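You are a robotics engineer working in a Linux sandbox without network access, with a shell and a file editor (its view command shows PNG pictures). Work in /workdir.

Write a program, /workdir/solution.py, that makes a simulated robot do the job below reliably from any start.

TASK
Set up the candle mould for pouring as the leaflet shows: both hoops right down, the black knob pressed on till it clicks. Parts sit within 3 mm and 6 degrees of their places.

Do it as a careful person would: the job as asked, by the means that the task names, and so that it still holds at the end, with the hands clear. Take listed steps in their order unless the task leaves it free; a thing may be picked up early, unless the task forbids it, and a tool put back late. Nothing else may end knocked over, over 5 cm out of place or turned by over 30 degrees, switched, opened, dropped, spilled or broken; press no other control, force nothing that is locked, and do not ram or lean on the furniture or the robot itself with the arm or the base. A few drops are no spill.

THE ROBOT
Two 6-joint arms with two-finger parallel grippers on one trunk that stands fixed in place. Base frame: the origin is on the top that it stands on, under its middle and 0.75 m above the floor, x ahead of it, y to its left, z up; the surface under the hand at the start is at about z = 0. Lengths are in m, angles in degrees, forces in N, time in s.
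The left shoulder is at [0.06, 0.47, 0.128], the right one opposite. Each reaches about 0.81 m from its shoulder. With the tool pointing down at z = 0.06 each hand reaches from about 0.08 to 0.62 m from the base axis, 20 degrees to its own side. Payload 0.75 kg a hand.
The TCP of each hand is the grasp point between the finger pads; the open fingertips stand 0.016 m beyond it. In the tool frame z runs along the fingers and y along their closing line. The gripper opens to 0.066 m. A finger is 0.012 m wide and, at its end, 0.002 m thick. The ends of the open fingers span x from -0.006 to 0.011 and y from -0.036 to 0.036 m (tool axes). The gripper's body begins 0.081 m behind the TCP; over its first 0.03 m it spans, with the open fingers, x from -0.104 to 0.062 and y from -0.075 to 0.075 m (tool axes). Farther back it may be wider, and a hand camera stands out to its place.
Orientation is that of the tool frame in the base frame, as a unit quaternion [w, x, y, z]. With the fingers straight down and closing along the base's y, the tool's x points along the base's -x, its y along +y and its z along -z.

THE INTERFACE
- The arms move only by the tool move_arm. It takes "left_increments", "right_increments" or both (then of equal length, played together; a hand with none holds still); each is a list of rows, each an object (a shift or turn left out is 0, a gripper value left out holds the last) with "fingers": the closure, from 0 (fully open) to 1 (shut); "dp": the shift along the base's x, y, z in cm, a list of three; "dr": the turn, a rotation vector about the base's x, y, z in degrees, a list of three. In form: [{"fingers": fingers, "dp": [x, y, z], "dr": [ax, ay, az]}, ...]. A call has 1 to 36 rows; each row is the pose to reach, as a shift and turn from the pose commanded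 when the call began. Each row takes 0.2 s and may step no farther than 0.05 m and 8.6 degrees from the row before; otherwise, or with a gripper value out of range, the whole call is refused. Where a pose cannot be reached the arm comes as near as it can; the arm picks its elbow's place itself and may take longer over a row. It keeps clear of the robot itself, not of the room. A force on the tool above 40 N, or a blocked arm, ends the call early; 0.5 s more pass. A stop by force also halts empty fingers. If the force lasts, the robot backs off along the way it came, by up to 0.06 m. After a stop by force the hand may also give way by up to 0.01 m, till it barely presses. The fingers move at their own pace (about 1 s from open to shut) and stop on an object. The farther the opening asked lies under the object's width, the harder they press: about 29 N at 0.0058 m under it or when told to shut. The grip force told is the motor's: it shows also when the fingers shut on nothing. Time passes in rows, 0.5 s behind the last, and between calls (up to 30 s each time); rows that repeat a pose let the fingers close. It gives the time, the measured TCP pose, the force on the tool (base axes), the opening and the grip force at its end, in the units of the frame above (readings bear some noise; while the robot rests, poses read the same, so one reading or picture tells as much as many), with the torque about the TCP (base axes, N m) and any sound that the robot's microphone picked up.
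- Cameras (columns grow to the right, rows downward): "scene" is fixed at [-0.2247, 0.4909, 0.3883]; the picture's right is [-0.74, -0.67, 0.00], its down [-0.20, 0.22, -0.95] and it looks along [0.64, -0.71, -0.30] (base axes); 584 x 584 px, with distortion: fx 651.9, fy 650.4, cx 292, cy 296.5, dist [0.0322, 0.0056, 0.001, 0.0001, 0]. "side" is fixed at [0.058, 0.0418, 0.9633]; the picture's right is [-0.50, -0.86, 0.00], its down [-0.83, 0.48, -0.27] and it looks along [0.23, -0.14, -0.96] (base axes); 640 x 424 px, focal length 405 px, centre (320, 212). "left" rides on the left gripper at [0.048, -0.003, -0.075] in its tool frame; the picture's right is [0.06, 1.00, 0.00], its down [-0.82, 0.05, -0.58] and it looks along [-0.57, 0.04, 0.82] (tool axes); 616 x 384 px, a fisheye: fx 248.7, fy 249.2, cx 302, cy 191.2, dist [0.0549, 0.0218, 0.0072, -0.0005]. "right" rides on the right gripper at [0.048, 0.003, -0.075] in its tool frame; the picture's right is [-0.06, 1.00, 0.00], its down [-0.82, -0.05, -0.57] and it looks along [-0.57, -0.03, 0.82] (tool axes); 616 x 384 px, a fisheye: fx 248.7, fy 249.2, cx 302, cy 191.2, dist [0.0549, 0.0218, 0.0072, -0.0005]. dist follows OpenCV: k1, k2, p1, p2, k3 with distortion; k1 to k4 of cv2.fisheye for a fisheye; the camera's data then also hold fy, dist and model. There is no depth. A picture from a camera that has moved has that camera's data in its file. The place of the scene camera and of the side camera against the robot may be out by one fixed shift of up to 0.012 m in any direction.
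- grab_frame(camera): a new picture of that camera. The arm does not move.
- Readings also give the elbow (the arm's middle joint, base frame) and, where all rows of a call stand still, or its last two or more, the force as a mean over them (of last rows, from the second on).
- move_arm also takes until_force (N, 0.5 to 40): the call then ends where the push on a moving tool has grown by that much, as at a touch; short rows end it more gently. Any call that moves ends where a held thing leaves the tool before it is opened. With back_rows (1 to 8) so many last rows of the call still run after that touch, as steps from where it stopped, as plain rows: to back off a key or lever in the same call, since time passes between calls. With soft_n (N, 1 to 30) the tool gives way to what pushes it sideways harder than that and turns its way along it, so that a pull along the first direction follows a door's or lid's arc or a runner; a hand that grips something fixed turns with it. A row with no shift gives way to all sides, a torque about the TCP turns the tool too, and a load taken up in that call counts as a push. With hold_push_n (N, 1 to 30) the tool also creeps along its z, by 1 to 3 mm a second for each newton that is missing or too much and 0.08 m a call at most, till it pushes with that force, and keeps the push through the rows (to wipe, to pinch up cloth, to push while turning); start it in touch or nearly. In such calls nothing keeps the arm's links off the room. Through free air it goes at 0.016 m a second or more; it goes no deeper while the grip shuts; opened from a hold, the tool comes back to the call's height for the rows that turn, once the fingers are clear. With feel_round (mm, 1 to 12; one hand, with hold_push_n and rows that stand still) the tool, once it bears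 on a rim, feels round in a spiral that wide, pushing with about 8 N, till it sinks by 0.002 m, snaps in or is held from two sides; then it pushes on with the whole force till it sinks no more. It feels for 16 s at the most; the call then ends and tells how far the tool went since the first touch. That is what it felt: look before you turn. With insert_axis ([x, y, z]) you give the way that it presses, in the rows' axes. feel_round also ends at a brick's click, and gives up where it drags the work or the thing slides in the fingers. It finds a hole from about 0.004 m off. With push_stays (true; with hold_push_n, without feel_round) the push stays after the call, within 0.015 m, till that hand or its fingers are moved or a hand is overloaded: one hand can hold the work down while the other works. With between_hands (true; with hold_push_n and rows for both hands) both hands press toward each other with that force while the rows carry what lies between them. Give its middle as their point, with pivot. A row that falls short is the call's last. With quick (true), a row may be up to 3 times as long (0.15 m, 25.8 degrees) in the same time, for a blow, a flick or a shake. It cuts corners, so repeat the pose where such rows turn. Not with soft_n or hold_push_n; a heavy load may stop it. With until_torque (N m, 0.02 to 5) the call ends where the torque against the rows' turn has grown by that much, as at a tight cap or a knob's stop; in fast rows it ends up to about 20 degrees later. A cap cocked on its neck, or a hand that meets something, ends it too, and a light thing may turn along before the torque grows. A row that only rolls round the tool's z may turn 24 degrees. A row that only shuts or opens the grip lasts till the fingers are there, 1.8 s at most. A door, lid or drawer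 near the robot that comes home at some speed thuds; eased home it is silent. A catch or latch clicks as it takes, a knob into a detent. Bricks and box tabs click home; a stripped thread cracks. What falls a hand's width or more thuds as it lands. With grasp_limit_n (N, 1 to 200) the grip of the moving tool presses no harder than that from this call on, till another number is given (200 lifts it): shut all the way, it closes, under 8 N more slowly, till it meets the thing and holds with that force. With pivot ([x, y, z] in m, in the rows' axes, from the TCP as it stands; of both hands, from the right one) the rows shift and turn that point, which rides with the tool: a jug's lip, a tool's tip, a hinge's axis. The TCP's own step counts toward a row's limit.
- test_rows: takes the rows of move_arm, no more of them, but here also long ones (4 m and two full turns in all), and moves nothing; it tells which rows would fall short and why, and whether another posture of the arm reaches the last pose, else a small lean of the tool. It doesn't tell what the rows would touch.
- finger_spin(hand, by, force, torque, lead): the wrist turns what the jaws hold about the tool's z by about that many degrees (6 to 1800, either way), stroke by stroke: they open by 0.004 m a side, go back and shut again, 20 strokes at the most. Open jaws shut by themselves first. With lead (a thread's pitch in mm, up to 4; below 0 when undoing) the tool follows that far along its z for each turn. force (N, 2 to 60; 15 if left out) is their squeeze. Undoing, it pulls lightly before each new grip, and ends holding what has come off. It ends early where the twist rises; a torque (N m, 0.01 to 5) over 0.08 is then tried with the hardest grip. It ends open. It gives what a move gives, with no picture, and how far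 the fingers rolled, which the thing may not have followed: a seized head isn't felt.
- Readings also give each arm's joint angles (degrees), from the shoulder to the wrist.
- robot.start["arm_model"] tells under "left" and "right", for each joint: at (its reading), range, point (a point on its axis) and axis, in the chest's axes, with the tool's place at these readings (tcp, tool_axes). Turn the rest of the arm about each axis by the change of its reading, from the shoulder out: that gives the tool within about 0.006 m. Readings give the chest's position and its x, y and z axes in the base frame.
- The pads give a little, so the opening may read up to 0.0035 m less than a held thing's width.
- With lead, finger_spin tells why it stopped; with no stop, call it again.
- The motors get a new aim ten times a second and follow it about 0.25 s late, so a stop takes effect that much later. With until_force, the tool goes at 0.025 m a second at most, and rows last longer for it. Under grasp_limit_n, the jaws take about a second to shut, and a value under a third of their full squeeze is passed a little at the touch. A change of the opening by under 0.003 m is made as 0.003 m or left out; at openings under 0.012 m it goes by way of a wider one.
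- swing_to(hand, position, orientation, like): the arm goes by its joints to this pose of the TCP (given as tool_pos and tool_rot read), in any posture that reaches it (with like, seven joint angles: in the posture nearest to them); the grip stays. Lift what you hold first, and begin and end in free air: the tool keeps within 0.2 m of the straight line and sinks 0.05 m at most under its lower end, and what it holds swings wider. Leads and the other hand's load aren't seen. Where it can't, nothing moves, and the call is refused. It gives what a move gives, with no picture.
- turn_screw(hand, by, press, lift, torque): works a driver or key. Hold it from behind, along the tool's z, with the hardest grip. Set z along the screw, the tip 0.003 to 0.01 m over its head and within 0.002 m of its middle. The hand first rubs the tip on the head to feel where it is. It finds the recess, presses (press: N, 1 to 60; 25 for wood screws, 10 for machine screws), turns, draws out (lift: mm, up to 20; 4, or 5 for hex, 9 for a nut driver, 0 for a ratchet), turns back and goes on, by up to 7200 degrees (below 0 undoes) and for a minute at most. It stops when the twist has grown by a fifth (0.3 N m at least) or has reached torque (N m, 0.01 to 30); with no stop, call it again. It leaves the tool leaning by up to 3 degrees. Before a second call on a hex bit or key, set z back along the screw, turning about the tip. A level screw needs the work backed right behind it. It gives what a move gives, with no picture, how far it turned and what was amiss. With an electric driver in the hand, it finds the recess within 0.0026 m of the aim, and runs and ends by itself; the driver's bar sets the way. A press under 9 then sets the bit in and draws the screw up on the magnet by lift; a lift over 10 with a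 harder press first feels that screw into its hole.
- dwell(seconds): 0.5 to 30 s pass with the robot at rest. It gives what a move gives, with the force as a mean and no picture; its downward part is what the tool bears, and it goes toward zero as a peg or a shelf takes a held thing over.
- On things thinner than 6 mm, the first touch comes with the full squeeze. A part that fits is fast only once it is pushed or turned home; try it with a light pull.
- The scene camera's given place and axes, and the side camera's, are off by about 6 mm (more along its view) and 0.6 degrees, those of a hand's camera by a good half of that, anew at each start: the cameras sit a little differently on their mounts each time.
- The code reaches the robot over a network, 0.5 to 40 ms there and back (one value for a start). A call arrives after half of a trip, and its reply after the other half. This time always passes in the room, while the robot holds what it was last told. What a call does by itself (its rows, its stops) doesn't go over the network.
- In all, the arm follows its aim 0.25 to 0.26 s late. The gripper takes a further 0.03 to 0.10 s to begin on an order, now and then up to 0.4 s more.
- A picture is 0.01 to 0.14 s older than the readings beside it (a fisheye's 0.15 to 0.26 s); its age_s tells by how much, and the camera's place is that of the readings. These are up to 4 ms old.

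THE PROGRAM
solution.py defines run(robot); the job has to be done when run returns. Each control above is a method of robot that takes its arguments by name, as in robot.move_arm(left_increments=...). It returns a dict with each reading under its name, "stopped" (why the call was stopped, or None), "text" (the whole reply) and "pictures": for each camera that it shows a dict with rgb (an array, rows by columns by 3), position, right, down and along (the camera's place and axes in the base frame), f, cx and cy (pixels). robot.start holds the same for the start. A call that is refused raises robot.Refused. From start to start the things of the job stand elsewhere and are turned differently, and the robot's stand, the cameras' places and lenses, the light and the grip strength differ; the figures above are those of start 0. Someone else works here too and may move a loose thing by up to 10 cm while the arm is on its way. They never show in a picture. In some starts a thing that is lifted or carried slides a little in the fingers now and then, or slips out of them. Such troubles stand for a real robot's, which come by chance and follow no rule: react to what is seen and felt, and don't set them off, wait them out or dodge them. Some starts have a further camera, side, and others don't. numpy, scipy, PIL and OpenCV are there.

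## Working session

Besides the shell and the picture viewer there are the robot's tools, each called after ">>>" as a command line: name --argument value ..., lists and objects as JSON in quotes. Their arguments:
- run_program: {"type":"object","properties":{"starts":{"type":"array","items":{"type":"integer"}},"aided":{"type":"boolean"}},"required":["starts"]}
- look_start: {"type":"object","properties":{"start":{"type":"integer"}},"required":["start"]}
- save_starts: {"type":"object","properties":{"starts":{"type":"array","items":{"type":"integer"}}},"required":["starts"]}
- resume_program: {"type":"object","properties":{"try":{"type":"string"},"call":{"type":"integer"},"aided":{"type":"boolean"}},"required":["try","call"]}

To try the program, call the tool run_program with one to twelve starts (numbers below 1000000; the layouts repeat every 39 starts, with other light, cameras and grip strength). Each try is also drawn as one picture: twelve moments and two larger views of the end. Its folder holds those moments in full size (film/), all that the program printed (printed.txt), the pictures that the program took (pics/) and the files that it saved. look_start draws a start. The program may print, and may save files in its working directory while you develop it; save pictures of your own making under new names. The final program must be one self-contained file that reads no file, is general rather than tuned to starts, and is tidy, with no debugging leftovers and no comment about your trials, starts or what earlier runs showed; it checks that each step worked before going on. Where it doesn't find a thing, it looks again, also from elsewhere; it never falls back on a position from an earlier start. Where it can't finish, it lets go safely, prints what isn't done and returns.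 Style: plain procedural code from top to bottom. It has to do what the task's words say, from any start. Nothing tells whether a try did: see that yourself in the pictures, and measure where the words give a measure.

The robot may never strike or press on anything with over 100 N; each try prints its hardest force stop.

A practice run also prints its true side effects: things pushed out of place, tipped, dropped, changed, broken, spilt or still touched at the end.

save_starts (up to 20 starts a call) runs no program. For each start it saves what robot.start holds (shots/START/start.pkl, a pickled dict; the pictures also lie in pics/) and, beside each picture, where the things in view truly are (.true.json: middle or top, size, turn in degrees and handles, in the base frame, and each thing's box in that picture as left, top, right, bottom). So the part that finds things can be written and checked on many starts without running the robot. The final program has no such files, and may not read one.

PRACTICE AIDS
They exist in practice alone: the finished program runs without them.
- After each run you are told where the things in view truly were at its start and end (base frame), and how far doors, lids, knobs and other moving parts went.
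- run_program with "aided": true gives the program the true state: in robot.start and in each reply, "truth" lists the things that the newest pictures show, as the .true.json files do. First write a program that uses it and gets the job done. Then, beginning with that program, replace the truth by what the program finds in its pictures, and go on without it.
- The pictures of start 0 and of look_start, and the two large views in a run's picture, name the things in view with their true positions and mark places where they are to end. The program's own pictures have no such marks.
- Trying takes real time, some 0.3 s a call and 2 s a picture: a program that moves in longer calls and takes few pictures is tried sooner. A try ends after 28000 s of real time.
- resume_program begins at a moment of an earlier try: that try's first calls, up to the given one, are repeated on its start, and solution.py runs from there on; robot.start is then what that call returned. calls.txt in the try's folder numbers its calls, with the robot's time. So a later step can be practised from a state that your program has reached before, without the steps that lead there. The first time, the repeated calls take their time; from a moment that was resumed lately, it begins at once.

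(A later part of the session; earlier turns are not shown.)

```bash
cd /workdir; sed -n 1250,1800p solution.py
```

```text
            groups += [[grip(kind, yaw, tilt, (x, 0, z), 46 - 3 * (z > 60), slack, cost + x / 10 + abs(50 - z) / 20)]
                       for yaw in (0, 180) for x in (2, 10.5) for tilt, z in slants]
        elif kind == "pin":
            for tilt in range(0, 81, 10):
                heights = [(156 - 64 / np.cos(tilt * DEG), 0)] if tilt < 55 else [(50, 0), (35, 0.5), (64, 1), (80, 4)]
                groups += [[grip(kind, yaw, tilt, (0, 0, z), 6, 2 * slack, cost + more) for yaw in ALL_ROUND]
                           for z, more in heights]
        else:
            width, z = PINCH[kind]
            groups += [[grip(kind, yaw, tilt, (0, 0, z + 2 * np.sin(2 * tilt * DEG)), width, slack, cost)
                        for yaw in ALL_ROUND] for tilt in range(0, 81, 10)]
    return sorted(groups, key=lambda group: group[0]["cost"])


def tilt_of(held):
    return np.arccos(np.clip(-held["R"][2, 2], -1, 1))


def shows_yaw(held):
    """Whether a held half has its open side toward the camera.  Only then is it seen to turn in the fingers."""
    return held["R"][0, 0] < 0


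def strain(hand, poses):
    """How awkward the poses are for the arm; infinite if one is out of reach."""
    worst = 0
    for pose in poses:
        q = joints_to(hand, pose)
        if q is None or palm_height(pose) < MAT + 0.008:
            return np.inf
        q = q / DEG
        worst = max(worst, max(0, 45 - q[2]) / 15 + max(0, q[2] - 150) / 15 + (q[3] / 45) ** 2
                    + max(0, 30 - q[4], q[4] - 110) / 15 + (q[5] / 200) ** 2 + max(0, abs(q[5]) - 150) / 8)
    return worst


def pose_cost(hand, poses, opening, cloud):
    """How awkward and how crowded the poses are for a hand; the first is the lowest."""
    tips = fingertips(poses[0], opening)
    cost = strain(hand, poses) if (tips[:, 2] > ground(tips[:, :2])).all() else np.inf
    gap = min(clearance(pose, opening, cloud) for pose in poses) if cost < np.inf else 0
    return cost + 3 * max(0, 1 - gap / 0.018) ** 2 + (4 * MM / gap) ** 2 if gap > 1.5 * MM else np.inf


def lifted(hand, pose, z):
    """The pose at another height, drawn toward the shoulder as far as the arm's reach asks; None if that fails."""
    back = ARM[hand]["errors"][6:8] - pose["p"][:2]
    for share in np.arange(0, 0.45, 0.03):
        moved = dict(p=np.r_[pose["p"][:2] + share * back, z], R=pose["R"])
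        q = joints_to(hand, moved)
        if q is not None and q[2] > 25 * DEG:
            return moved
    return None


def ways_between(hand, start, goal):
    """Lists of waypoints that go up, across (round about, perhaps) and down; short and low ones first."""
    way = goal["p"] - start["p"] + 1e-9
    side = np.cross(UP, way) / norm(way[:2])
    lowest = 0 if ARM[hand]["holds"] or norm(way[:2]) < 0.04 else 0.15
    ups, downs = ([pose for pose in [end] + [lifted(hand, end, z) for z in np.arange(end["p"][2] + 0.025, 0.335, 0.025)]
                   if pose and pose["p"][2] > lowest] for end in (start, goal))
    halfway = tool_at(ARM[hand]["errors"], (ARM[hand]["q"] + joints_to(hand, goal)) / 2)["R"]
    bends = [[lifted(hand, dict(p=start["p"] + way / 2 + bend * side, R=halfway), z)]
             for bend in (0, -0.06, 0.06, -0.12, 0.12, -0.2, 0.2) for z in np.arange(0.05, 0.335, 0.04) if z > lowest]
    ways = [[start, up] + bend + [down, goal] for up in ups for down in downs for bend in [[]] + bends if all(bend)]

    def effort(poses):
        p = np.array([pose["p"] for pose in poses])
        return norm(np.diff(p, axis=0)) @ (0.4 + p[1:, 2] + p[:-1, 2]) + 0.01 * len(p)
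    return sorted(ways, key=effort)


def route(hand, goal, opening):
    """Waypoints on a clear way to a tool pose.  Near its ends the way may be as tight as they are."""
    arm, cloud, start = ARM[hand], obstacles(), tool_of(hand)
    if joints_to(hand, goal) is None:
        raise RuntimeError(f"the {hand} hand can't reach {goal['p'].round(3)}")

    def gap(tool):
        return min(clearance(tool, opening, cloud, arm["holds"]), headroom(tool, arm["holds"]))

    def leeway(a, b):
        q = [arm["q"] if pose is start else joints_to(hand, pose) for pose in (a, b)]
        tools = [tool_at(arm["errors"], q) for q in joint_path(hand, *q, 0.015)]
        gaps = [(gap(tool), min(tight + 0.2 * norm(tool["p"] - p) for p, tight in ends)) for tool in tools]
        return min((gap for gap, enough in gaps if gap < enough), default=np.inf)

    ends = [(pose["p"], gap(pose) - 0.3 * abs(gap(pose)) - 0.001) for pose in (start, goal)]
    ways, leeways = ways_between(hand, start, goal), {}
    for margin in (0.02, 0.01, 0.005, 0.002):
        for poses in ways:
            legs = [(a, b) for a, b in zip(poses, poses[1:]) if a is not b]
            for a, b in sorted(legs, key=lambda leg: (id(leg[0]), id(leg[1])) not in leeways):
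                if (id(a), id(b)) not in leeways:
                    leeways[id(a), id(b)] = leeway(a, b)
                if leeways[id(a), id(b)] < margin:
                    break
            else:
                return [b for _, b in legs]
    raise RuntimeError(f"the {hand} hand finds no clear way")


def viewpoint(hand, point, back, height, swing=0.0):
    """A tool pose from which the camera looks at a point from the side of its own arm."""
    away = point[:2] - ARM[hand]["errors"][6:8]
    yaw = np.arctan2(away[1], away[0]) + swing
    for more, tilt in lattice(np.arange(0, 0.4, 0.03), np.array([0, 10, 20]) * DEG):
        pose = dict(p=np.r_[point[:2], height] - rz(yaw)[:, 0] * (back + more), R=upright(yaw, tilt))
        if strain(hand, [pose]) < 1 and clearance(pose, FULL_OPENING, obstacles()) > 0.015:
            return pose
    raise RuntimeError(f"the {hand} hand finds no place to look from")


def hover(part, held):
    """The tool's pose drawn back from its grip on a part, with the fingertips well clear of that."""
    ends = world(held, np.outer([0, SIZE[part["kind"]][1] * MM], UP))
    return backed(tool_for(part, held), max(0.045, 0.04 - ends[:, 2].min()))


def handling_cost(hand, part, held, cloud):
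    """How awkward it is for a hand to take the part up, or put it down, with this grip."""
    tool = tool_for(part, held)
    return pose_cost(hand, [tool, backed(tool, 0.022), hover(part, held)], held["opening"], cloud)


def cheapest(options):
    return min(options, key=lambda option: option[0])


def seat_plan(hand, name, held, cloud):
    """The best yaw at which a hand can bring the part it holds to its seat, as (cost, yaw).

    The base is at the end of the left arm's reach, so that arm seats only the pin, which doesn't stand safely.
    The second half turns the first into line with itself, so its yaw has to be sure.
    """
    seat, options = SEATS[name], [(np.inf, 0)]
    cloud = cloud[norm(cloud[:, :2]) > 0.035]
    fit_grip = norm(held["pinch"][:2]) < 15 * MM and tilt_of(held) < (MOST_TILT[held["kind"]] + 8) * DEG
    if fit_grip and (hand == "right" or name == "pin") and (name != "second half" or shows_yaw(held)):
        for yaw in np.array(seat.get("yaws", ALL_ROUND)) * DEG:
            low, high = (tool_for(dict(p=z * MM * UP, R=rz(yaw)), held) for z in (seat["stages"][-1], seat["clear"]))
            cost = pose_cost(hand, [low, high, backed(low, 0.05)], held["opening"], cloud)
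            options.append((cost + 2 * (hand == "left"), yaw))
    return cheapest(options)


def landing(place, held):
    """A part's pose as it is let go on a place.  A squat one in a slanting grip leans, to keep the hand off the mat."""
    lean = 0 if held["kind"] in ("pin", "half") else np.clip(tilt_of(held) - 30 * DEG, 0, 28 * DEG)
    axis = np.cross(UP, tool_for(place, held)["R"][:, 2])
    part = dict(place, R=turn(lean * axis / (norm(axis) + 1e-9)) @ place["R"])
    return raised(part, MAT - surface_points(part)[:, 2].min())


def detours(held):
    """How often a part must be put down if this grip can't seat it: twice for a half that it can't even stand up."""
    return 2 if held["kind"] == "half" and palm_height(tool_for(dict(p=0 * UP, R=np.eye(3)), held)) < 0.012 else 1


def take_plan(name, part, cloud, hands, most_detours):
    """The best hand and grip for a part, as (cost, hand, grip); one that can't seat it costs detours."""
    best = (np.inf, None, None)
    for group in grips(part):
        detour = DETOUR[part["kind"]] * detours(group[0]) ** 2 if detours(group[0]) <= most_detours else np.inf
        for hand in hands:
            if group[0]["cost"] < best[0]:
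                cost, held = cheapest((handling_cost(hand, part, held, cloud), held) for held in group)
                if cost + held["cost"] < best[0]:
                    cost += held["cost"] + min(seat_plan(hand, name, held, cloud)[0], detour)
                    best = cheapest([best, (cost, hand, held)])
    return best


def can_take(name, cloud):
    return take_plan(name, PARTS[name], cloud, HANDS, 2)[0] < np.inf


def first_to_take(name):
    """The part itself, or a loose neighbour that has to be moved before a hand can get at it."""
    if not can_take(name, obstacles(name)):
        for other in neighbours(name):
            if can_take(name, obstacles(name, other)) and can_take(other, obstacles(other)):
                return other
    return name


def lying_as_held(held):
    """A long part at rest on its side, rolled so that the hand that holds it is above."""
    down = held["R"][2]
    if held["kind"] == "half":
        return resting("half", 90 if down[0] > 0 else -90)
    model = resting("pin", LEANS["pin"][0])
    return dict(model, R=model["R"] @ rz(-np.arctan2(down[1], down[0])))


def best_place(hand, held, model, due):
    """Where to rest a held part as the model does: good to take it up again, and away from the part that is due."""
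    name, kind, cloud, best = held["name"], held["kind"], obstacles(), (np.inf, None)
    points, tree = surface_points(model), cKDTree(cloud[:, :2])
    spots = lattice(np.arange(-0.12, 0.16, 0.02), span(0.34, 0.02))
    spots = spots[(tree.query(spots)[0] > SIZE[kind][0] * MM + 0.018) & (np.abs(spots).max(1) > 0.08)]
    if due in PARTS:
        spots = spots[norm(spots - middle(PARTS[due])[:2]) > 0.14]
    reach = np.max([norm(spots - ARM[h]["errors"][6:8]) for h in (hand, "right")], 0)
    slant, more = np.sin(tilt_of(held)) * stands(model), int(kind == "half" and not stands(model))
    for tried, spot in enumerate(spots[np.argsort(np.abs(reach - 0.4 - 0.1 * slant))]):
        options = []
        for yaw in ALL_ROUND * DEG:
            frame = dict(p=np.r_[spot, MAT], R=rz(yaw))
            place, under = carried(frame, model), world(frame, points)[:, :2]
            if on_mat(under, 0).all() and tree.query(under)[0].min() > 0.015:
                options.append((handling_cost(hand, landing(place, held), held, cloud), place))
        for cost, place in sorted(options, key=lambda option: option[0])[:1 if kind in RINGS and stands(model) else 8]:
            if cost < best[0]:
                best = cheapest([best, (cost + take_plan(name, place, cloud, ["right"], more)[0], place)])
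        if best[0] < (1 if stands(model) else 5) + 3 * more + 0.04 * tried:
            break
    return best[1]


def rest_plan(hand, held, due):
    """Where a hand should put its part: upright if it can, but a pin that is held from the side is laid down."""
    sideways = held["kind"] in ("pin", "half") and np.sin(tilt_of(held)) > 0.8
    models = [] if sideways and (held["kind"] == "pin" or detours(held) > 1) else [resting(held["kind"], 0)]
    for model in models + ([lying_as_held(held)] if sideways else []):
        place = best_place(hand, held, model, due)
        if place:
            return place
    raise LookupError("there is no place to put it")


# ---------------------------------------------------------------- handling

def closure(opening):
    return float(np.clip(1 - opening / FULL_OPENING, 0, 1))


def set_fingers(robot, hand, opening):
    arm = ARM[hand]
    return send(robot, hand, [arm["q"] - sag(arm["q"]) + arm["bias"]] * (4 if opening else 7), closure(opening))


def retire(robot, hand):
    """Take a hand out to its side by a clear way."""
    home = robot_pose(hand, *PARK[hand])
    if norm(tool_of(hand)["p"] - home["p"]) > 0.03:
        go(robot, hand, route(hand, home, ARM[hand]["opening"]))


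def travel(robot, hand, goal, opening=None):
    """Take a hand to a pose by a clear way, with the other arm out of it."""
    retire(robot, "left" if hand == "right" else "right")
    poses = route(hand, goal, max(opening or 0, ARM[hand]["opening"]))
    go(robot, hand, poses, None if opening is None else closure(opening))


def settle(robot, hand, goal, point, tolerance, tries=5):
    """Nudge the tool until its point lies, sideways, within tolerance of where the goal pose has it."""
    for _ in range(tries):
        miss = world(goal, point) - world(tool_of(hand), point)
        if norm(miss[:2]) < tolerance and abs(miss[2]) < 1.5 * MM:
            break
        go(robot, hand, [goal], step=0.004)


def view(robot, hand, point, back, height, swing=0.0):
    travel(robot, hand, viewpoint(hand, point, back, height, swing), FULL_OPENING)
    return look(robot, hand)


def held_part(hand):
    return carried(tool_of(hand), ARM[hand]["holds"])


def foot_height(hand):
    return held_part(hand)["p"][2] / MM


def gripping(hand, held):
    return max(1.2 * MM, held["width"] - 7 * MM) < ARM[hand]["opening"] < held["width"] + 4.5 * MM


def centred(held):
    """A held part as the shut fingers have it: midway between the pads, and flat against them."""
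    axis, pinch = held["R"][:, 2], world(held, held["pinch"])
    level = turn(np.cross(axis, axis * [1, 0, 1]))
    return dict(held, R=level @ held["R"], p=pinch * [1, 0, 1] + level @ (held["p"] - pinch))


def check_held(robot, hand):
    """Measure how the part sits in the fingers; it may have slid or swung."""
    cam, held = look(robot, hand), ARM[hand]["holds"]
    if not gripping(hand, held):
        raise RuntimeError("it is no longer in the fingers")
    ARM[hand]["holds"] = relative(cam["tool"], fit_held(cam, held))
    if norm(rotvec(ARM[hand]["holds"]["R"] @ held["R"].T)) > 8 * DEG:
        raise RuntimeError("it has swung in the fingers")
    return cam


def fit_held(cam, held):
    """Fit a held part to a picture.  It stays as it sat unless it has clearly moved between the pads."""
    tool = cam["tool"]
    part, others, pad = carried(tool, held), surroundings(cam, held["name"]), world(tool, PAD)
    turns = lattice([0], span(12, 1.0), [0]) * DEG @ tool["R"].T
    shifts = lattice(span(7.2, 1.2), span(0.8, 0.8), span(10, 2.0)) * MM @ tool["R"].T
    cov = spread([1.5, 3, 2], [2, 0.7, 2], tool["R"], tool["R"])
    same, moved = refine([cam], part, others, cov, FINE, local(part, pad)), []
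    swings = np.outer(span(40, 20), tool["R"][:, 1])
    if held["kind"] == "half":
        swings = np.outer(span(9, 9) if shows_yaw(held) else [0], part["R"][:, 2])
    for swing in turn(swings * DEG):
        guess = best_shift([cam], turned(part, swing, pad), others, pad, turns, shifts)
        moved.append(refine([cam], guess, others, cov, FINE, local(guess, pad)))
    best = max(moved, key=lambda part: part["support"] * part["fit"])
    return best if clearly_better(best, same) else same


def check_base(cam):
    """The base has a little play in its brackets: note where it is now."""
    cov = spread([0.01, 0.01, 0.3], [0.4, 0.4, 0.01])
    SCENE["base"] = refine([cam], SCENE["base"], [SCENE["board"]] + things(cam), cov, FINE)


def lose(name, why):
    LAST_SEEN[name] = middle(PARTS.pop(name)) * [1, 1, 0]
    raise RuntimeError(why)


def check_loose(cam, name):
    """Note where a loose part is now, or give it up as lost if it isn't about where it was."""
    part = fit_loose([cam], PARTS[name], name)
    if part["fit"] < (0.22 if stands(part) else 0.13):
        lose(name, "it isn't where it was")
    PARTS[name] = part
    if face_down(part):
        other = fit_loose([cam], turned(part, turn(np.pi * part["R"][:, 0]), middle(part)), name)
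        if clearly_better(other, part):
            PARTS[name] = other
            raise RuntimeError("it lies the other way round")


def in_sight(hand, tool, point):
    cam = dict(ARM[hand]["lens"], **carried(tool, ARM[hand]["mount"]))
    return in_view(cam, project(cam, point + 0.015 * np.vstack([np.eye(3), -np.eye(3)]))).all()


def search(robot, name, sought=0):
    """Look for a part: first round where it was last seen, then all over the board.  True if it was found.

    The more often it has been sought in vain, the less is asked of a find, and the views differ each time.
    """
    cams, near = [], LAST_SEEN.pop(name, None)
    if near is not None:
        hand = min(HANDS, key=lambda h: norm(near - ARM[h]["errors"][6:9]) + 0.1 * (h == "left"))
        for back, swing in ((0.06, 0), (0.0, 50 * DEG), (0.0, -50 * DEG)):
            cams.append(view(robot, hand, near, back, 0.24, swing))
            if len(cams) > 1 and find_again(cams, name):
                return True
    for hand in HANDS:
        for pose in survey_poses(hand, SURVEY_SHIFTS[sought]):
            if clearance(pose, FULL_OPENING, obstacles()) > 0.015:
                travel(robot, hand, pose, FULL_OPENING)
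                cams.append(look(robot, hand))
    return find_again(cams, name, 0.9 ** sought)


def grasp(robot, name):
    """Shut the fingers of the better hand on a part, checking its place on the way.  Gives that hand."""
    _, hand, held = take_plan(name, PARTS[name], obstacles(name), HANDS, 2)
    if hand is None:
        lose(name, "neither hand can get at it")
    if in_sight(hand, hover(PARTS[name], held), PARTS[name]["p"]):
        travel(robot, hand, hover(PARTS[name], held), held["opening"])
        check_loose(look(robot, hand), name)
    else:
        check_loose(view(robot, hand, PARTS[name]["p"], 0.05, 0.2), name)
        travel(robot, hand, hover(PARTS[name], held), held["opening"])
    go(robot, hand, [hover(PARTS[name], held), tool_for(PARTS[name], held)], step=0.012)
    check_loose(look(robot, hand), name)
    settle(robot, hand, tool_for(PARTS[name], held), PAD, 1.0 * MM, 3)
    set_fingers(robot, hand, 0)
    if not gripping(hand, held):
        lose(name, "the fingers missed it")
    part = relative(tool_of(hand), PARTS.pop(name))
    ARM[hand]["holds"] = centred(dict(held, name=name, p=part["p"], R=part["R"], taken_at=tool_of(hand)))
    return hand


def take(robot, name):
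    hand = grasp(robot, name)
    go(robot, hand, [raised(tool_of(hand), 0.02)], step=0.012)


def let_go(robot, hand):
    part = held_part(hand)
    set_fingers(robot, hand, part["opening"])
    PARTS[part["name"]], ARM[hand]["holds"] = part, None
    withdraw(robot, hand)


def withdraw(robot, hand):
    """Draw the empty hand back along its fingers until nothing is near them."""
    tool, opening, cloud, goal = tool_of(hand), ARM[hand]["opening"], obstacles(), None
    tight = min(0.008, 0.5 * clearance(tool, opening, cloud))
    for back in np.arange(0.02, 0.15, 0.01):
        pose = backed(tool, back)
        if joints_to(hand, pose) is None or (back > 0.05 and clearance(pose, opening, cloud) < tight):
            break
        goal = pose
        if clearance(pose, 0, cloud) > 0.016 and headroom(pose) > 0.03:
            break
    if goal:
        go(robot, hand, [goal], step=0.012)


def put_down(robot, hand, due):
    """Put the held part on the mat, where the right hand can take it well."""
    arm = ARM[hand]
    name, place = arm["holds"]["name"], rest_plan(hand, arm["holds"], due)

    def over_place(height):
        return raised(tool_for(landing(place, arm["holds"]), arm["holds"]), height)

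    travel(robot, hand, over_place(0.02))
    check_held(robot, hand)
    settle(robot, hand, over_place(0.005), arm["holds"]["p"], 2 * MM, 2)
    go(robot, hand, [over_place(-0.002)], step=0.004, free=False)
    let_go(robot, hand)
    PARTS[name] = dict(place, name=name, p=np.r_[PARTS[name]["p"][:2], place["p"][2]])


def put_back(robot, hand):
    """Put the held part back where it was taken from."""
    goal = ARM[hand]["holds"]["taken_at"]
    travel(robot, hand, raised(goal, 0.02))
    go(robot, hand, [goal], step=0.004, free=False)
    let_go(robot, hand)


def over_base(hand, z, yaw, aside=(0, 0)):
    """The tool's pose that stands the held part over the base: its foot z mm high, and aside (mm) off the axis."""
    p = SCENE["base"]["p"] * [1, 1, 0] + rz(yaw) @ np.r_[aside, z] * MM
    return tool_for(dict(p=p, R=rz(yaw)), ARM[hand]["holds"])


def dip(robot, hand, yaw, aside):
    """Dip the pin's spigot into its hole with the shoulder alone, so that no other joint jerks it aside."""
    arm, rim = ARM[hand], SEATS["pin"]["rim"]
    way = jacobian(chain(arm["q"] + arm["errors"][:6]), held_part(hand)["p"] - arm["errors"][6:9])[3:, 1]
    start = over_base(hand, rim, yaw, aside)
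    settle(robot, hand, dict(start, p=start["p"] + 2.5 * MM * way / way[2]), arm["holds"]["p"], 0.45 * MM, 8)
    swing = (rim - 4 - foot_height(hand)) * MM / way[2]
    drive(robot, hand, [arm["q"] + [0, share * swing, 0, 0, 0, 0] for share in (0.4, 0.7, 1)], free=False)
    return foot_height(hand) < rim - 1.7


def lower(robot, hand, name, yaw, aside):
    """Lower the held part by its stages.  False if it comes to rest too high."""
    seat = SEATS[name]
    if name != "pin":
        settle(robot, hand, over_base(hand, seat["rim"] + 2.5, yaw, aside), ARM[hand]["holds"]["p"], 0.6 * MM)
    elif not dip(robot, hand, yaw, aside):
        return False
    for z in seat["stages"]:
        go(robot, hand, [over_base(hand, z, yaw, aside)], step=0.004, free=False)
        if foot_height(hand) > max(z, seat["rest"]) + 3.4:
            return False
    return True


def clicked():
    return "snap" in SCENE["heard"] or "click" in SCENE["heard"]


def press_home(robot, hand, yaw):
    """Press the knob harder and harder until it clicks."""
    for z in (152, 148, 143, 137, 130):
        go(robot, hand, [over_base(hand, z, yaw)], step=0.003, free=False)
        if clicked():
            break
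    return clicked()


def leave_seated(robot, hand, name, yaw):
    """Let go of a seated part.  The pin leans as bar and knob are left, so they are first set over the axis."""
    if name in UNGUIDED:
        settle(robot, hand, over_base(hand, SEATS[name]["rest"] - 0.5, yaw), ARM[hand]["holds"]["p"], 0.7 * MM, 4)
    let_go(robot, hand)


def seat_part(robot, hand, name, yaw):
    """Bring the held part over the mould, line it up by sight and lower it; lift it and try again if it sticks.

    A half comes in from its own side.  Later tries aim at points round the measured axis.
    """
    seat, side = SEATS[name], np.array([KINDS[name] == "half", 0.0])
    travel(robot, hand, over_base(hand, seat["clear"], yaw, 55 * side))
    check_base(check_held(robot, hand))
    if side.any() or seat["clear"] - seat["rim"] > 30:
        go(robot, hand, [over_base(hand, seat["clear"], yaw, 55 * side),
                         over_base(hand, seat["rim"] + 9, yaw, 8 * side)], step=0.01)
        check_base(check_held(robot, hand))
    for attempt in range(14):
        SCENE["heard"] = ""
        aside = 0.5 * side + 0.5 * np.sqrt(max(0, attempt - 1)) * rz(2.4 * attempt)[:2, 0]
        if lower(robot, hand, name, yaw, aside) and (name != "knob" or press_home(robot, hand, yaw)):
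            leave_seated(robot, hand, name, yaw)
            return
        go(robot, hand, [over_base(hand, seat["rim"] + 7, yaw, 1.5 * side)], step=0.006, free=False)
        check_base(check_held(robot, hand))
    raise RuntimeError("it won't go down")


def yaw_of(part):
    return np.arctan2(part["R"][1, 0], part["R"][0, 0])


def yaw_for(part):
    """The yaw nearest to its own that a part may have on the mould."""
    allowed = np.array(SEATS[part["name"]].get("yaws", [yaw_of(part) / DEG])) * DEG
    return allowed[np.abs(wrap(allowed - yaw_of(part))).argmin()]


def in_place(name, yaw=0.0):
    p = SCENE["base"]["p"] * [1, 1, 0] + SEATS[name]["rest"] * MM * UP
    return dict(body(SHAPES[KINDS[name]], p, rz(yaw)), kind=KINDS[name], name=name)


def fit_seated(cams, place):
    """Fit a part on the mould.  It is in its place unless it is clearly higher, aside or askew."""
    seat, others = SEATS[place["name"]], surroundings(None, place["name"])
    play = 12 if place["name"] in UNGUIDED else 0
    tilt, spin = dict(pin=(6, 0), half=(6, 30), bar=(0, 15), knob=(6, 0)).get(place["kind"], (21, 0))
    shifts = lattice(span(play, 1), span(play, 1), np.arange(-2, seat["rim"] - seat["rest"] + 6)) * MM
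    turns = lattice(span(tilt, 3), span(tilt, 3), span(spin, 3)) * DEG
    yaws = range(-60, 91, 30) if place["kind"] == "bar" else [0]
    guesses = [dict(place, R=rz(yaw * DEG) @ place["R"]) for yaw in yaws]
    guesses += [best_shift(cams, part, others, part["p"], np.zeros((1, 3)), shifts) for part in guesses]
    guesses = [best_shift(cams, part, others, part["p"], turns, np.outer(span(4, 1), UP) * MM) for part in guesses]
    cov = spread([2, 2, 4], [0.6 + play / 8, 0.6 + play / 8, 3])
    there, *moved = (refine(cams, part, others, cov, FINE) for part in [place] + guesses)
    best = max(moved, key=lambda part: part["support"] * part["fit"])
    return best if clearly_better(best, there) else there


def judge(robot, name):
    """Look at the mould from two sides and note where the part has come to rest.  True if that is its place."""
    place, height = in_place(name, yaw_for(PARTS[name])), 0.16 if SEATS[name]["rest"] < 100 else 0.21
    cams = [view(robot, "right", place["p"], 0.09, height, swing * DEG) for swing in (-35, 35)]
```

```bash
cd /workdir; sed -n 1800,1945p solution.py
```

```text
    cams = [view(robot, "right", place["p"], 0.09, height, swing * DEG) for swing in (-35, 35)]
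    least_fit = 0.36 if PARTS[name].get("guessed") else 0.25
    PARTS[name] = part = fit_seated(cams, place)
    if part["fit"] < least_fit:
        lose(name, "it isn't on the mould")
    error, (aside, askew) = relative(place, part), (2, 3.5) if name in UNGUIDED else (3, 4.5)
    if norm(error["p"][:2]) > aside * MM or abs(error["p"][2]) > 2.5 * MM or norm(rotvec(error["R"])) > askew * DEG:
        return False
    PARTS[name] = place
    return name != "knob" or clicked()


def ease_down(robot, name):
    """Grip a part that sits too high or askew on the mould, straighten it and press it down.  True if it went."""
    hand = grasp(robot, name)
    yaw, rest = yaw_for(held_part(hand)), SEATS[name]["rest"]
    for z in (foot_height(hand) + 2, rest - 5):
        go(robot, hand, [over_base(hand, z, yaw)], step=0.004, free=False)
    down = press_home(robot, hand, yaw) if name == "knob" else foot_height(hand) < rest + 2.5
    leave_seated(robot, hand, name, yaw)
    return down


def bar_is_down():
    capped = "knob" in PARTS and on_mould(PARTS["knob"])
    return capped or PARTS["bar"]["p"][2] < (SEATS["bar"]["rest"] + 2.5) * MM


def square_bar(robot):
    """Pinch a wing of the bar, which is down but askew, and bring it round to its place.  True if it came along."""
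    place, cloud = in_place("bar", yaw_for(PARTS["bar"])), obstacles("bar")
    bar = dict(in_place("bar", yaw_of(PARTS["bar"])), p=np.r_[PARTS["bar"]["p"][:2], place["p"][2]])
    wings = [grip("bar", yaw, 0, (x, 0, 9), 12, 14, 0) for yaw in (0, 180) for x in (-26, 26)]
    cost, held = cheapest((handling_cost("right", bar, held, cloud) + handling_cost("right", place, held, cloud), held)
                          for held in wings)
    if cost == np.inf:
        raise RuntimeError("its wings are out of reach")
    travel(robot, "right", hover(bar, held), held["opening"])
    look(robot, "right")
    go(robot, "right", [hover(bar, held), tool_for(bar, held)], step=0.012)
    settle(robot, "right", tool_for(bar, held), PAD, 1.0 * MM, 3)
    set_fingers(robot, "right", 0)
    pinched = gripping("right", held)
    if pinched:
        go(robot, "right", [tool_for(place, held)], step=0.004, free=False)
        settle(robot, "right", tool_for(place, held), held["p"], 0.7 * MM, 4)
        PARTS["bar"] = place
    set_fingers(robot, "right", held["opening"])
    withdraw(robot, "right")
    return pinched


def recover(robot):
    """After a mishap: give up a part that has left the fingers, lift one that hasn't, and draw an empty hand back."""
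    for hand, arm in ARM.items():
        if arm["holds"]:
            heed(robot.dwell(seconds=1.5))
            part = held_part(hand)
            at_mould = norm(part["p"][:2]) < 0.02
            if not gripping(hand, part):
                LAST_SEEN[part["name"]], arm["holds"] = middle(part) * [1, 1, 0], None
                if at_mould:
                    PARTS[part["name"]] = dict(part, p=part["p"] * UP, R=rz(yaw_for(part)), guessed=True)
            elif at_mould and lowest_point(part) < SEATS[part["name"]]["clear"] * MM - 0.005:
                rise = SEATS[part["name"]]["clear"] * MM - lowest_point(part)
                go(robot, hand, [raised(tool_of(hand), rise)], step=0.01, free=False)
        if not arm["holds"] and tool_of(hand)["p"][2] < 0.2:
            set_fingers(robot, hand, min(FULL_OPENING, arm["opening"] + 0.006))
            withdraw(robot, hand)


def install(robot, name):
    """Get one part into its place, whatever state it is in.  True once it is seen there, or felt there thrice."""
    felt, sought, troubled = 0, 0, False
    for _ in range(24):
        try:
            if troubled:
                troubled = False
                recover(robot)
            hand = next((hand for hand in HANDS if ARM[hand]["holds"]), None)
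            if hand:
                held = ARM[hand]["holds"]
                cost, yaw = seat_plan(hand, held["name"], held, obstacles())
                if held["name"] != name or cost > DETOUR[held["kind"]]:
                    put_down(robot, hand, name)
                else:
                    seat_part(robot, hand, name, yaw)
            elif name not in PARTS:
                if not search(robot, name, sought):
                    if sought == 2:
                        raise LookupError("it is nowhere to be seen")
                    print(f"{name}: it isn't on the board; it may have fallen onto the mould")
                    PARTS[name], sought = dict(in_place(name), guessed=True), sought + 1
            elif not on_mould(PARTS[name]):
                take(robot, first_to_take(name))
            elif judge(robot, name) or felt == 3:
                return True
            elif name == "bar" and bar_is_down():
                felt += square_bar(robot)
            else:
                felt += ease_down(robot, name)
        except RuntimeError as trouble:
            print(f"{name}: {trouble}")
            troubled = True
    return False


def find_parts(robot, cams):
    """Find all the parts before a hand goes down among them.  One that doesn't show is sought again in its turn."""
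    for name in reversed(KINDS):
        find(cams, name)
    for name in KINDS:
        if name not in PARTS:
            try:
                search(robot, name, 1)
            except RuntimeError as trouble:
                print(f"{name}: {trouble}")


def stand_clear(robot):
    """Put back what is still held and take both hands away."""
    for attempt in range(4):
        try:
            if attempt:
                recover(robot)
            for hand in sorted(HANDS, key=lambda hand: not ARM[hand]["holds"]):
                if ARM[hand]["holds"]:
                    put_back(robot, hand)
                retire(robot, hand)
            return
        except RuntimeError as trouble:
            print(f"clearing up: {trouble}")


def run(robot):
    """Install the parts in the leaflet's order.  The bar may turn as the knob goes on, so it is seen to once more."""
    wake(robot)
    todo = [*KINDS, "bar"]
    try:
        find_parts(robot, get_bearings(robot))
        while todo and install(robot, todo[0]):
            todo.pop(0)
    except Exception as trouble:
        print(f"{todo[0]}: {trouble}")
    stand_clear(robot)
    print("Not done: " + ", ".join(dict.fromkeys(todo)) if todo else "The mould is set up.")
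```

>>> run_program --starts '[400,401,402,403,404,405,406,407,408,409,410,411]' --aided false

```text
start 400: the program ran to its end; ended at 776 s after 366 calls; force stops 0; side effects: none; picture: runs/039_start400/film.png
truly, at the start (base frame, m): wick pin middle [0.36, 0.107, 0.087], turned 40.0 degrees; mould half middle [0.267, 0.096, 0.059], turned 179.0 degrees; mould half middle [0.26, -0.17, 0.059], turned -138.0 degrees; large hoop middle [0.247, -0.251, 0.017], turned -62.0 degrees; small hoop middle [0.319, -0.396, 0.017], turned -42.0 degrees; pouring collar middle [0.504, -0.294, 0.023], turned -173.0 degrees; centring bar middle [0.487, -0.407, 0.016], turned -19.0 degrees; wick knob middle [0.429, 0.167, 0.02], turned 12.0 degrees; mould base middle [0.365, -0.115, 0.022], turned -90.0 degrees; mould kit board middle [0.385, -0.115, 0.011], turned -90.0 degrees; mould leaflet middle [0.67, -0.115, 0.133], turned -90.0 degrees
truly, at the end (base frame, m): wick pin middle [0.366, -0.114, 0.093], turned 29.0 degrees; mould half middle [0.366, -0.126, 0.075], turned -91.0 degrees; mould half middle [0.366, -0.103, 0.075], turned 89.0 degrees; large hoop middle [0.366, -0.114, 0.043], turned -61.0 degrees; small hoop middle [0.366, -0.115, 0.095], turned -12.0 degrees; pouring collar middle [0.366, -0.114, 0.127], turned -127.0 degrees; centring bar middle [0.366, -0.115, 0.148], turned 90.0 degrees; wick knob middle [0.366, -0.114, 0.168], turned -19.0 degrees; tea towel middle [0.421, 0.5, 0.003], its own corners [[0.536, 0.667, 0.001], [0.531, 0.665, 0.003], [0.532, 0.659, 0.004], [0.532, 0.654, 0.006]], 26% lying open
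The mould is set up.

start 401: the program ran to its end; ended at 602 s after 262 calls; force stops 0; side effects: none; picture: runs/039_start401/film.png
truly, at the start (base frame, m): wick pin middle [0.397, 0.05, 0.087], turned -178.0 degrees; mould half middle [0.291, -0.01, 0.059], turned -176.0 degrees; mould half middle [0.238, 0.154, 0.059], turned -34.0 degrees; large hoop middle [0.302, -0.303, 0.017], turned 92.0 degrees; small hoop middle [0.293, -0.393, 0.017], turned 88.0 degrees; pouring collar middle [0.479, -0.105, 0.023], turned -24.0 degrees; centring bar middle [0.448, -0.398, 0.016], turned -32.0 degrees; wick knob middle [0.389, 0.172, 0.02], turned 162.0 degrees; mould base middle [0.365, -0.115, 0.022], turned -90.0 degrees; mould kit board middle [0.385, -0.115, 0.011], turned -90.0 degrees; mould leaflet middle [0.67, -0.115, 0.133], turned -90.0 degrees
truly, at the end (base frame, m): wick pin middle [0.365, -0.115, 0.093], turned 167.0 degrees; mould half middle [0.365, -0.127, 0.075], turned -89.0 degrees; mould half middle [0.365, -0.104, 0.075], turned 90.0 degrees; large hoop middle [0.366, -0.115, 0.043], turned 91.0 degrees; small hoop middle [0.365, -0.115, 0.095], turned 116.0 degrees; pouring collar middle [0.365, -0.116, 0.127], turned -9.0 degrees; centring bar middle [0.365, -0.115, 0.148], turned 90.0 degrees; wick knob middle [0.365, -0.115, 0.168], turned 132.0 degrees; tea towel middle [0.422, 0.5, 0.003], its own corners [[0.536, 0.667, 0.001], [0.531, 0.665, 0.003], [0.532, 0.658, 0.004], [0.532, 0.654, 0.006]], 26% lying open
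The mould is set up.

start 402: the program ran to its end; ended at 657 s after 289 calls; force stops 0; side effects: none; picture: runs/039_start402/film.png
truly, at the start (base frame, m): wick pin middle [0.481, -0.08, 0.087], turned 82.0 degrees; mould half middle [0.289, 0.131, 0.059], turned -128.0 degrees; mould half middle [0.217, -0.01, 0.059], turned -24.0 degrees; large hoop middle [0.313, -0.272, 0.017], turned -170.0 degrees; small hoop middle [0.222, -0.31, 0.017], turned -156.0 degrees; pouring collar middle [0.448, -0.29, 0.023], turned -84.0 degrees; centring bar middle [0.459, -0.395, 0.016], turned -117.0 degrees; wick knob middle [0.468, 0.194, 0.02], turned 98.0 degrees; mould base middle [0.365, -0.115, 0.022], turned -90.0 degrees; mould kit board middle [0.385, -0.115, 0.011], turned -90.0 degrees; mould leaflet middle [0.667, -0.098, 0.133], turned -90.0 degrees
truly, at the end (base frame, m): wick pin middle [0.365, -0.115, 0.093], turned 87.0 degrees; mould half middle [0.366, -0.127, 0.075], turned -90.0 degrees; mould half middle [0.365, -0.104, 0.075], turned 90.0 degrees; large hoop middle [0.366, -0.115, 0.043], turned -150.0 degrees; small hoop middle [0.365, -0.115, 0.095], turned -157.0 degrees; pouring collar middle [0.365, -0.116, 0.127], turned -69.0 degrees; centring bar middle [0.366, -0.115, 0.148], turned -90.0 degrees; wick knob middle [0.365, -0.115, 0.168], turned 53.0 degrees; tea towel middle [0.422, 0.5, 0.003], its own corners [[0.536, 0.667, 0.001], [0.531, 0.665, 0.003], [0.532, 0.658, 0.004], [0.532, 0.654, 0.006]], 26% lying open
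large hoop: it isn't where it was
The mould is set up.

start 403: the program ran to its end; ended at 544 s after 229 calls; force stops 0; side effects: none; picture: runs/039_start403/film.png
truly, at the start (base frame, m): wick pin middle [0.469, 0.062, 0.087], turned -19.0 degrees; mould half middle [0.233, -0.15, 0.059], turned 95.0 degrees; mould half middle [0.227, -0.083, 0.059], turned 172.0 degrees; large hoop middle [0.265, -0.219, 0.017], turned -70.0 degrees; small hoop middle [0.243, -0.337, 0.017], turned 145.0 degrees; pouring collar middle [0.477, -0.087, 0.023], turned 91.0 degrees; centring bar middle [0.416, -0.433, 0.016], turned 93.0 degrees; wick knob middle [0.371, 0.206, 0.02], turned 87.0 degrees; tea towel middle [0.421, 0.5, 0.003], its own corners [[0.536, 0.667, 0.001], [0.531, 0.665, 0.003], [0.532, 0.659, 0.004], [0.532, 0.654, 0.006]], 26% lying open; mould base middle [0.365, -0.115, 0.022], turned -90.0 degrees; mould kit board middle [0.385, -0.115, 0.011], turned -90.0 degrees
truly, at the end (base frame, m): wick pin middle [0.365, -0.115, 0.093], turned -19.0 degrees; mould half middle [0.365, -0.104, 0.075], turned 91.0 degrees; mould half middle [0.366, -0.126, 0.075], turned -89.0 degrees; large hoop middle [0.366, -0.114, 0.043], turned -129.0 degrees; small hoop middle [0.365, -0.115, 0.095], turned 159.0 degrees; pouring collar middle [0.365, -0.115, 0.127], turned 136.0 degrees; centring bar middle [0.365, -0.115, 0.148], turned -90.0 degrees; wick knob middle [0.365, -0.115, 0.168], turned 57.0 degrees; tea towel middle [0.421, 0.5, 0.003], its own corners [[0.536, 0.667, 0.001], [0.531, 0.665, 0.003], [0.532, 0.659, 0.004], [0.532, 0.654, 0.006]], 26% lying open
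The mould is set up.

start 404: the program ran to its end; ended at 665 s after 298 calls; force stops 0; side effects: none; picture: runs/039_start404/film.png
truly, at the start (base frame, m): wick pin middle [0.307, 0.041, 0.02], turned -119.0 degrees; mould half middle [0.277, 0.103, 0.059], turned -87.0 degrees; mould half middle [0.248, -0.105, 0.059], turned 140.0 degrees; large hoop middle [0.232, -0.221, 0.017], turned 19.0 degrees; small hoop middle [0.321, -0.289, 0.017], turned -96.0 degrees; pouring collar middle [0.522, -0.224, 0.023], turned 72.0 degrees; centring bar middle [0.429, -0.433, 0.016], turned -26.0 degrees; wick knob middle [0.413, 0.201, 0.02], turned 61.0 degrees; tea towel middle [0.422, 0.5, 0.003], its own corners [[0.536, 0.667, 0.001], [0.531, 0.665, 0.003], [0.532, 0.658, 0.004], [0.532, 0.654, 0.006]], 26% lying open; mould base middle [0.365, -0.115, 0.022], turned -90.0 degrees; mould kit board middle [0.385, -0.115, 0.011], turned -90.0 degrees
truly, at the end (base frame, m): wick pin middle [0.365, -0.115, 0.093], turned -32.0 degrees; mould half middle [0.365, -0.126, 0.075], turned -91.0 degrees; mould half middle [0.365, -0.103, 0.075], turned 89.0 degrees; large hoop middle [0.365, -0.115, 0.043], turned 23.0 degrees; small hoop middle [0.365, -0.115, 0.095], turned -81.0 degrees; pouring collar middle [0.365, -0.115, 0.127], turned 27.0 degrees; centring bar middle [0.364, -0.115, 0.148], turned 91.0 degrees; wick knob middle [0.365, -0.115, 0.168], turned 17.0 degrees; tea towel middle [0.422, 0.5, 0.003], its own corners [[0.536, 0.667, 0.001], [0.531, 0.665, 0.003], [0.532, 0.658, 0.004], [0.532, 0.654, 0.006]], 26% lying open
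The mould is set up.

start 405: the program ran to its end; ended at 588 s after 261 calls; force stops 0; side effects: none; picture: runs/039_start405/film.png
truly, at the start (base frame, m): wick pin middle [0.403, -0.061, 0.087], turned 4.0 degrees; mould half middle [0.181, -0.081, 0.059], turned 165.0 degrees; mould half middle [0.299, 0.156, 0.059], turned -75.0 degrees; large hoop middle [0.224, -0.229, 0.017], turned -154.0 degrees; small hoop middle [0.291, -0.376, 0.017], turned 48.0 degrees; pouring collar middle [0.475, -0.149, 0.023], turned 83.0 degrees; centring bar middle [0.395, -0.381, 0.016], turned 29.0 degrees; wick knob middle [0.369, 0.167, 0.02], turned 98.0 degrees; tea towel middle [0.371, 0.5, 0.003], its own corners [[0.486, 0.667, 0.001], [0.481, 0.665, 0.003], [0.482, 0.659, 0.004], [0.482, 0.654, 0.006]], 26% lying open; heart pane middle [0.575, -0.362, 0.705], turned 0.0 degrees
truly, at the end (base frame, m): wick pin middle [0.315, -0.114, 0.093], turned 6.0 degrees; mould half middle [0.315, -0.103, 0.075], turned 89.0 degrees; mould half middle [0.315, -0.126, 0.075], turned -91.0 degrees; large hoop middle [0.315, -0.114, 0.043], turned 146.0 degrees; small hoop middle [0.315, -0.114, 0.095], turned 77.0 degrees; pouring collar middle [0.315, -0.115, 0.127], turned 36.0 degrees; centring bar middle [0.315, -0.114, 0.148], turned 89.0 degrees; wick knob middle [0.315, -0.114, 0.168], turned -21.0 degrees; tea towel middle [0.371, 0.5, 0.003], its own corners [[0.486, 0.667, 0.001], [0.481, 0.665, 0.003], [0.482, 0.659, 0.004], [0.482, 0.654, 0.006]], 26% lying open
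knob: it isn't where it was
The mould is set up.

start 406: the program ran to its end; ended at 593 s after 238 calls; force stops 0; side effects: none; picture: runs/039_start406/film.png
truly, at the start (base frame, m): wick pin middle [0.387, -0.24, 0.087], turned -72.0 degrees; mould half middle [0.324, -0.247, 0.059], turned -78.0 degrees; mould half middle [0.27, 0.123, 0.059], turned -144.0 degrees; large hoop middle [0.219, -0.214, 0.017], turned -23.0 degrees; small hoop middle [0.237, -0.393, 0.017], turned -173.0 degrees; pouring collar middle [0.501, -0.247, 0.023], turned 116.0 degrees; centring bar middle [0.428, -0.367, 0.02], turned 145.0 degrees; wick knob middle [0.428, 0.143, 0.02], turned 14.0 degrees; tea towel middle [0.422, 0.5, 0.003], its own corners [[0.536, 0.667, 0.001], [0.531, 0.665, 0.003], [0.532, 0.658, 0.004], [0.532, 0.654, 0.006]], 26% lying open; mould base middle [0.365, -0.115, 0.022], turned -90.0 degrees; mould kit board middle [0.385, -0.115, 0.011], turned -90.0 degrees
truly, at the end (base frame, m): wick pin middle [0.365, -0.114, 0.093], turned -42.0 degrees; mould half middle [0.366, -0.103, 0.075], turned 90.0 degrees; mould half middle [0.365, -0.126, 0.075], turned -90.0 degrees; large hoop middle [0.365, -0.115, 0.043], turned -22.0 degrees; small hoop middle [0.365, -0.115, 0.095], turned -142.0 degrees; pouring collar middle [0.365, -0.116, 0.127], turned 161.0 degrees; centring bar middle [0.365, -0.114, 0.148], turned -91.0 degrees; wick knob middle [0.365, -0.114, 0.168], turned 29.0 degrees; tea towel middle [0.422, 0.5, 0.003], its own corners [[0.536, 0.667, 0.001], [0.531, 0.665, 0.003], [0.532, 0.658, 0.004], [0.532, 0.654, 0.006]], 26% lying open
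The mould is set up.

start 407: the program ran to its end; ended at 661 s after 284 calls; force stops 0; side effects: none; picture: runs/039_start407/film.png
truly, at the start (base frame, m): wick pin middle [0.52, -0.075, 0.087], turned 177.0 degrees; mould half middle [0.234, -0.077, 0.059], turned 139.0 degrees; mould half middle [0.328, 0.068, 0.059], turned -25.0 degrees; large hoop middle [0.241, -0.265, 0.017], turned 150.0 degrees; small hoop middle [0.282, -0.456, 0.017], turned 163.0 degrees; pouring collar middle [0.499, -0.216, 0.023], turned 163.0 degrees; centring bar middle [0.491, -0.45, 0.016], turned 28.0 degrees; wick knob middle [0.477, 0.068, 0.02], turned -4.0 degrees; mould base middle [0.365, -0.215, 0.022], turned -90.0 degrees; mould kit board middle [0.385, -0.215, 0.011], turned -90.0 degrees; ball finial middle [0.46, -0.26, 0.672], turned -90.0 degrees; mould leaflet middle [0.67, -0.215, 0.133], turned -90.0 degrees
truly, at the end (base frame, m): wick pin middle [0.365, -0.215, 0.093], turned 175.0 degrees; mould half middle [0.365, -0.203, 0.075], turned 92.0 degrees; mould half middle [0.365, -0.227, 0.075], turned -89.0 degrees; large hoop middle [0.365, -0.215, 0.043], turned 88.0 degrees; small hoop middle [0.365, -0.215, 0.095], turned -167.0 degrees; pouring collar middle [0.365, -0.215, 0.127], turned -152.0 degrees; centring bar middle [0.365, -0.214, 0.148], turned 90.0 degrees; wick knob middle [0.365, -0.215, 0.168], turned -80.0 degrees; tea towel middle [0.422, 0.4, 0.003], its own corners [[0.536, 0.567, 0.001], [0.531, 0.565, 0.003], [0.532, 0.559, 0.004], [0.532, 0.554, 0.006]], 26% lying open; mould base middle [0.365, -0.215, 0.022], turned -90.0 degrees; mould kit board middle [0.385, -0.215, 0.011], turned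 -90.0 degrees
bar: it isn't where it was
The mould is set up.

start 408: the program ran to its end; ended at 642 s after 268 calls; force stops 0; side effects: none; picture: runs/039_start408/film.png
truly, at the start (base frame, m): wick pin middle [0.326, 0.064, 0.087], turned -171.0 degrees; mould half middle [0.187, 0.001, 0.059], turned 89.0 degrees; mould half middle [0.202, 0.122, 0.059], turned 29.0 degrees; large hoop middle [0.265, -0.245, 0.017], turned -90.0 degrees; small hoop middle [0.173, -0.266, 0.017], turned -138.0 degrees; pouring collar middle [0.454, 0.04, 0.023], turned -167.0 degrees; centring bar middle [0.376, -0.405, 0.016], turned 151.0 degrees; wick knob middle [0.32, 0.202, 0.02], turned -33.0 degrees; mould base middle [0.315, -0.115, 0.022], turned -90.0 degrees; mould kit board middle [0.335, -0.115, 0.011], turned -90.0 degrees; mould leaflet middle [0.62, -0.115, 0.133], turned -90.0 degrees
truly, at the end (base frame, m): wick pin middle [0.316, -0.115, 0.093], turned -169.0 degrees; mould half middle [0.315, -0.103, 0.075], turned 91.0 degrees; mould half middle [0.316, -0.126, 0.075], turned -89.0 degrees; large hoop middle [0.316, -0.115, 0.043], turned -29.0 degrees; small hoop middle [0.316, -0.115, 0.095], turned -134.0 degrees; pouring collar middle [0.316, -0.115, 0.127], turned -152.0 degrees; centring bar middle [0.315, -0.116, 0.148], turned -90.0 degrees; wick knob middle [0.315, -0.115, 0.168], turned -63.0 degrees; tea towel middle [0.371, 0.5, 0.003], its own corners [[0.486, 0.667, 0.001], [0.481, 0.665, 0.003], [0.482, 0.659, 0.004], [0.482, 0.654, 0.006]], 26% lying open
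The mould is set up.

start 409: the program ran to its end; ended at 654 s after 279 calls; force stops 0; side effects: none; picture: runs/039_start409/film.png
truly, at the start (base frame, m): wick pin middle [0.379, 0.014, 0.087], turned 1.0 degrees; mould half middle [0.334, 0.128, 0.059], turned 52.0 degrees; mould half middle [0.264, 0.033, 0.059], turned 1.0 degrees; large hoop middle [0.281, -0.245, 0.017], turned -113.0 degrees; small hoop middle [0.349, -0.347, 0.017], turned 21.0 degrees; pouring collar middle [0.489, -0.049, 0.023], turned -18.0 degrees; centring bar middle [0.425, -0.383, 0.016], turned 69.0 degrees; wick knob middle [0.393, 0.112, 0.02], turned 104.0 degrees; mould base middle [0.365, -0.115, 0.022], turned -90.0 degrees; mould kit board middle [0.385, -0.115, 0.011], turned -90.0 degrees; mould leaflet middle [0.67, -0.115, 0.133], turned -90.0 degrees
truly, at the end (base frame, m): wick pin middle [0.365, -0.115, 0.093], turned -14.0 degrees; mould half middle [0.365, -0.103, 0.075], turned 91.0 degrees; mould half middle [0.365, -0.126, 0.075], turned -89.0 degrees; large hoop middle [0.365, -0.114, 0.043], turned -127.0 degrees; small hoop middle [0.365, -0.115, 0.095], turned 49.0 degrees; pouring collar middle [0.365, -0.115, 0.127], turned -33.0 degrees; centring bar middle [0.364, -0.115, 0.148], turned -91.0 degrees; wick knob middle [0.365, -0.115, 0.168], turned 44.0 degrees; tea towel middle [0.421, 0.5, 0.003], its own corners [[0.536, 0.667, 0.001], [0.531, 0.665, 0.003], [0.532, 0.659, 0.004], [0.532, 0.654, 0.006]], 26% lying open
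The mould is set up.

start 410: the program ran to its end; ended at 604 s after 263 calls; force stops 0; side effects: none; picture: runs/039_start410/film.png
truly, at the start (base frame, m): wick pin middle [0.489, -0.216, 0.087], turned -119.0 degrees; mould half middle [0.227, 0.075, 0.059], turned -90.0 degrees; mould half middle [0.304, -0.01, 0.059], turned 122.0 degrees; large hoop middle [0.274, -0.241, 0.017], turned -117.0 degrees; small hoop middle [0.254, -0.374, 0.017], turned -36.0 degrees; pouring collar middle [0.487, -0.34, 0.023], turned -72.0 degrees; centring bar middle [0.437, -0.413, 0.016], turned -13.0 degrees; wick knob middle [0.361, 0.167, 0.02], turned -130.0 degrees; tea towel middle [0.421, 0.5, 0.003], its own corners [[0.536, 0.667, 0.001], [0.531, 0.665, 0.003], [0.532, 0.659, 0.004], [0.532, 0.654, 0.006]], 26% lying open; mould base middle [0.365, -0.115, 0.022], turned -90.0 degrees; mould kit board middle [0.385, -0.115, 0.011], turned -90.0 degrees
truly, at the end (base frame, m): wick pin middle [0.365, -0.115, 0.093], turned -105.0 degrees; mould half middle [0.366, -0.127, 0.075], turned -89.0 degrees; mould half middle [0.365, -0.103, 0.075], turned 90.0 degrees; large hoop middle [0.366, -0.115, 0.043], turned -133.0 degrees; small hoop middle [0.365, -0.115, 0.095], turned -22.0 degrees; pouring collar middle [0.365, -0.116, 0.127], turned -42.0 degrees; centring bar middle [0.365, -0.115, 0.148], turned 90.0 degrees; wick knob middle [0.365, -0.115, 0.168], turned -160.0 degrees; tea towel middle [0.421, 0.5, 0.003], its own corners [[0.536, 0.667, 0.001], [0.531, 0.665, 0.003], [0.532, 0.659, 0.004], [0.532, 0.654, 0.006]], 26% lying open
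The mould is set up.

start 411: the program ran to its end; ended at 665 s after 285 calls; force stops 0; side effects: none; picture: runs/039_start411/film.png
truly, at the start (base frame, m): wick pin middle [0.487, 0.025, 0.087], turned -35.0 degrees; mould half middle [0.224, -0.123, 0.059], turned -169.0 degrees; mould half middle [0.331, 0.165, 0.059], turned -107.0 degrees; large hoop middle [0.229, -0.237, 0.017], turned 154.0 degrees; small hoop middle [0.26, -0.363, 0.017], turned 131.0 degrees; pouring collar middle [0.468, -0.178, 0.023], turned 101.0 degrees; centring bar middle [0.466, -0.374, 0.016], turned -145.0 degrees; wick knob middle [0.453, 0.186, 0.02], turned -25.0 degrees; mould base middle [0.365, -0.115, 0.022], turned -90.0 degrees; mould kit board middle [0.385, -0.115, 0.011], turned -90.0 degrees; mould leaflet middle [0.67, -0.115, 0.133], turned -90.0 degrees
truly, at the end (base frame, m): wick pin middle [0.365, -0.115, 0.093], turned -47.0 degrees; mould half middle [0.365, -0.103, 0.075], turned 91.0 degrees; mould half middle [0.365, -0.126, 0.075], turned -89.0 degrees; large hoop middle [0.365, -0.115, 0.043], turned 140.0 degrees; small hoop middle [0.365, -0.115, 0.095], turned 146.0 degrees; pouring collar middle [0.365, -0.114, 0.127], turned 150.0 degrees; centring bar middle [0.365, -0.115, 0.148], turned -90.0 degrees; wick knob middle [0.365, -0.115, 0.168], turned -84.0 degrees; tea towel middle [0.422, 0.5, 0.003], its own corners [[0.536, 0.667, 0.001], [0.531, 0.665, 0.003], [0.532, 0.658, 0.004], [0.532, 0.654, 0.006]], 26% lying open
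bar: it isn't where it was
The mould is set up.
```

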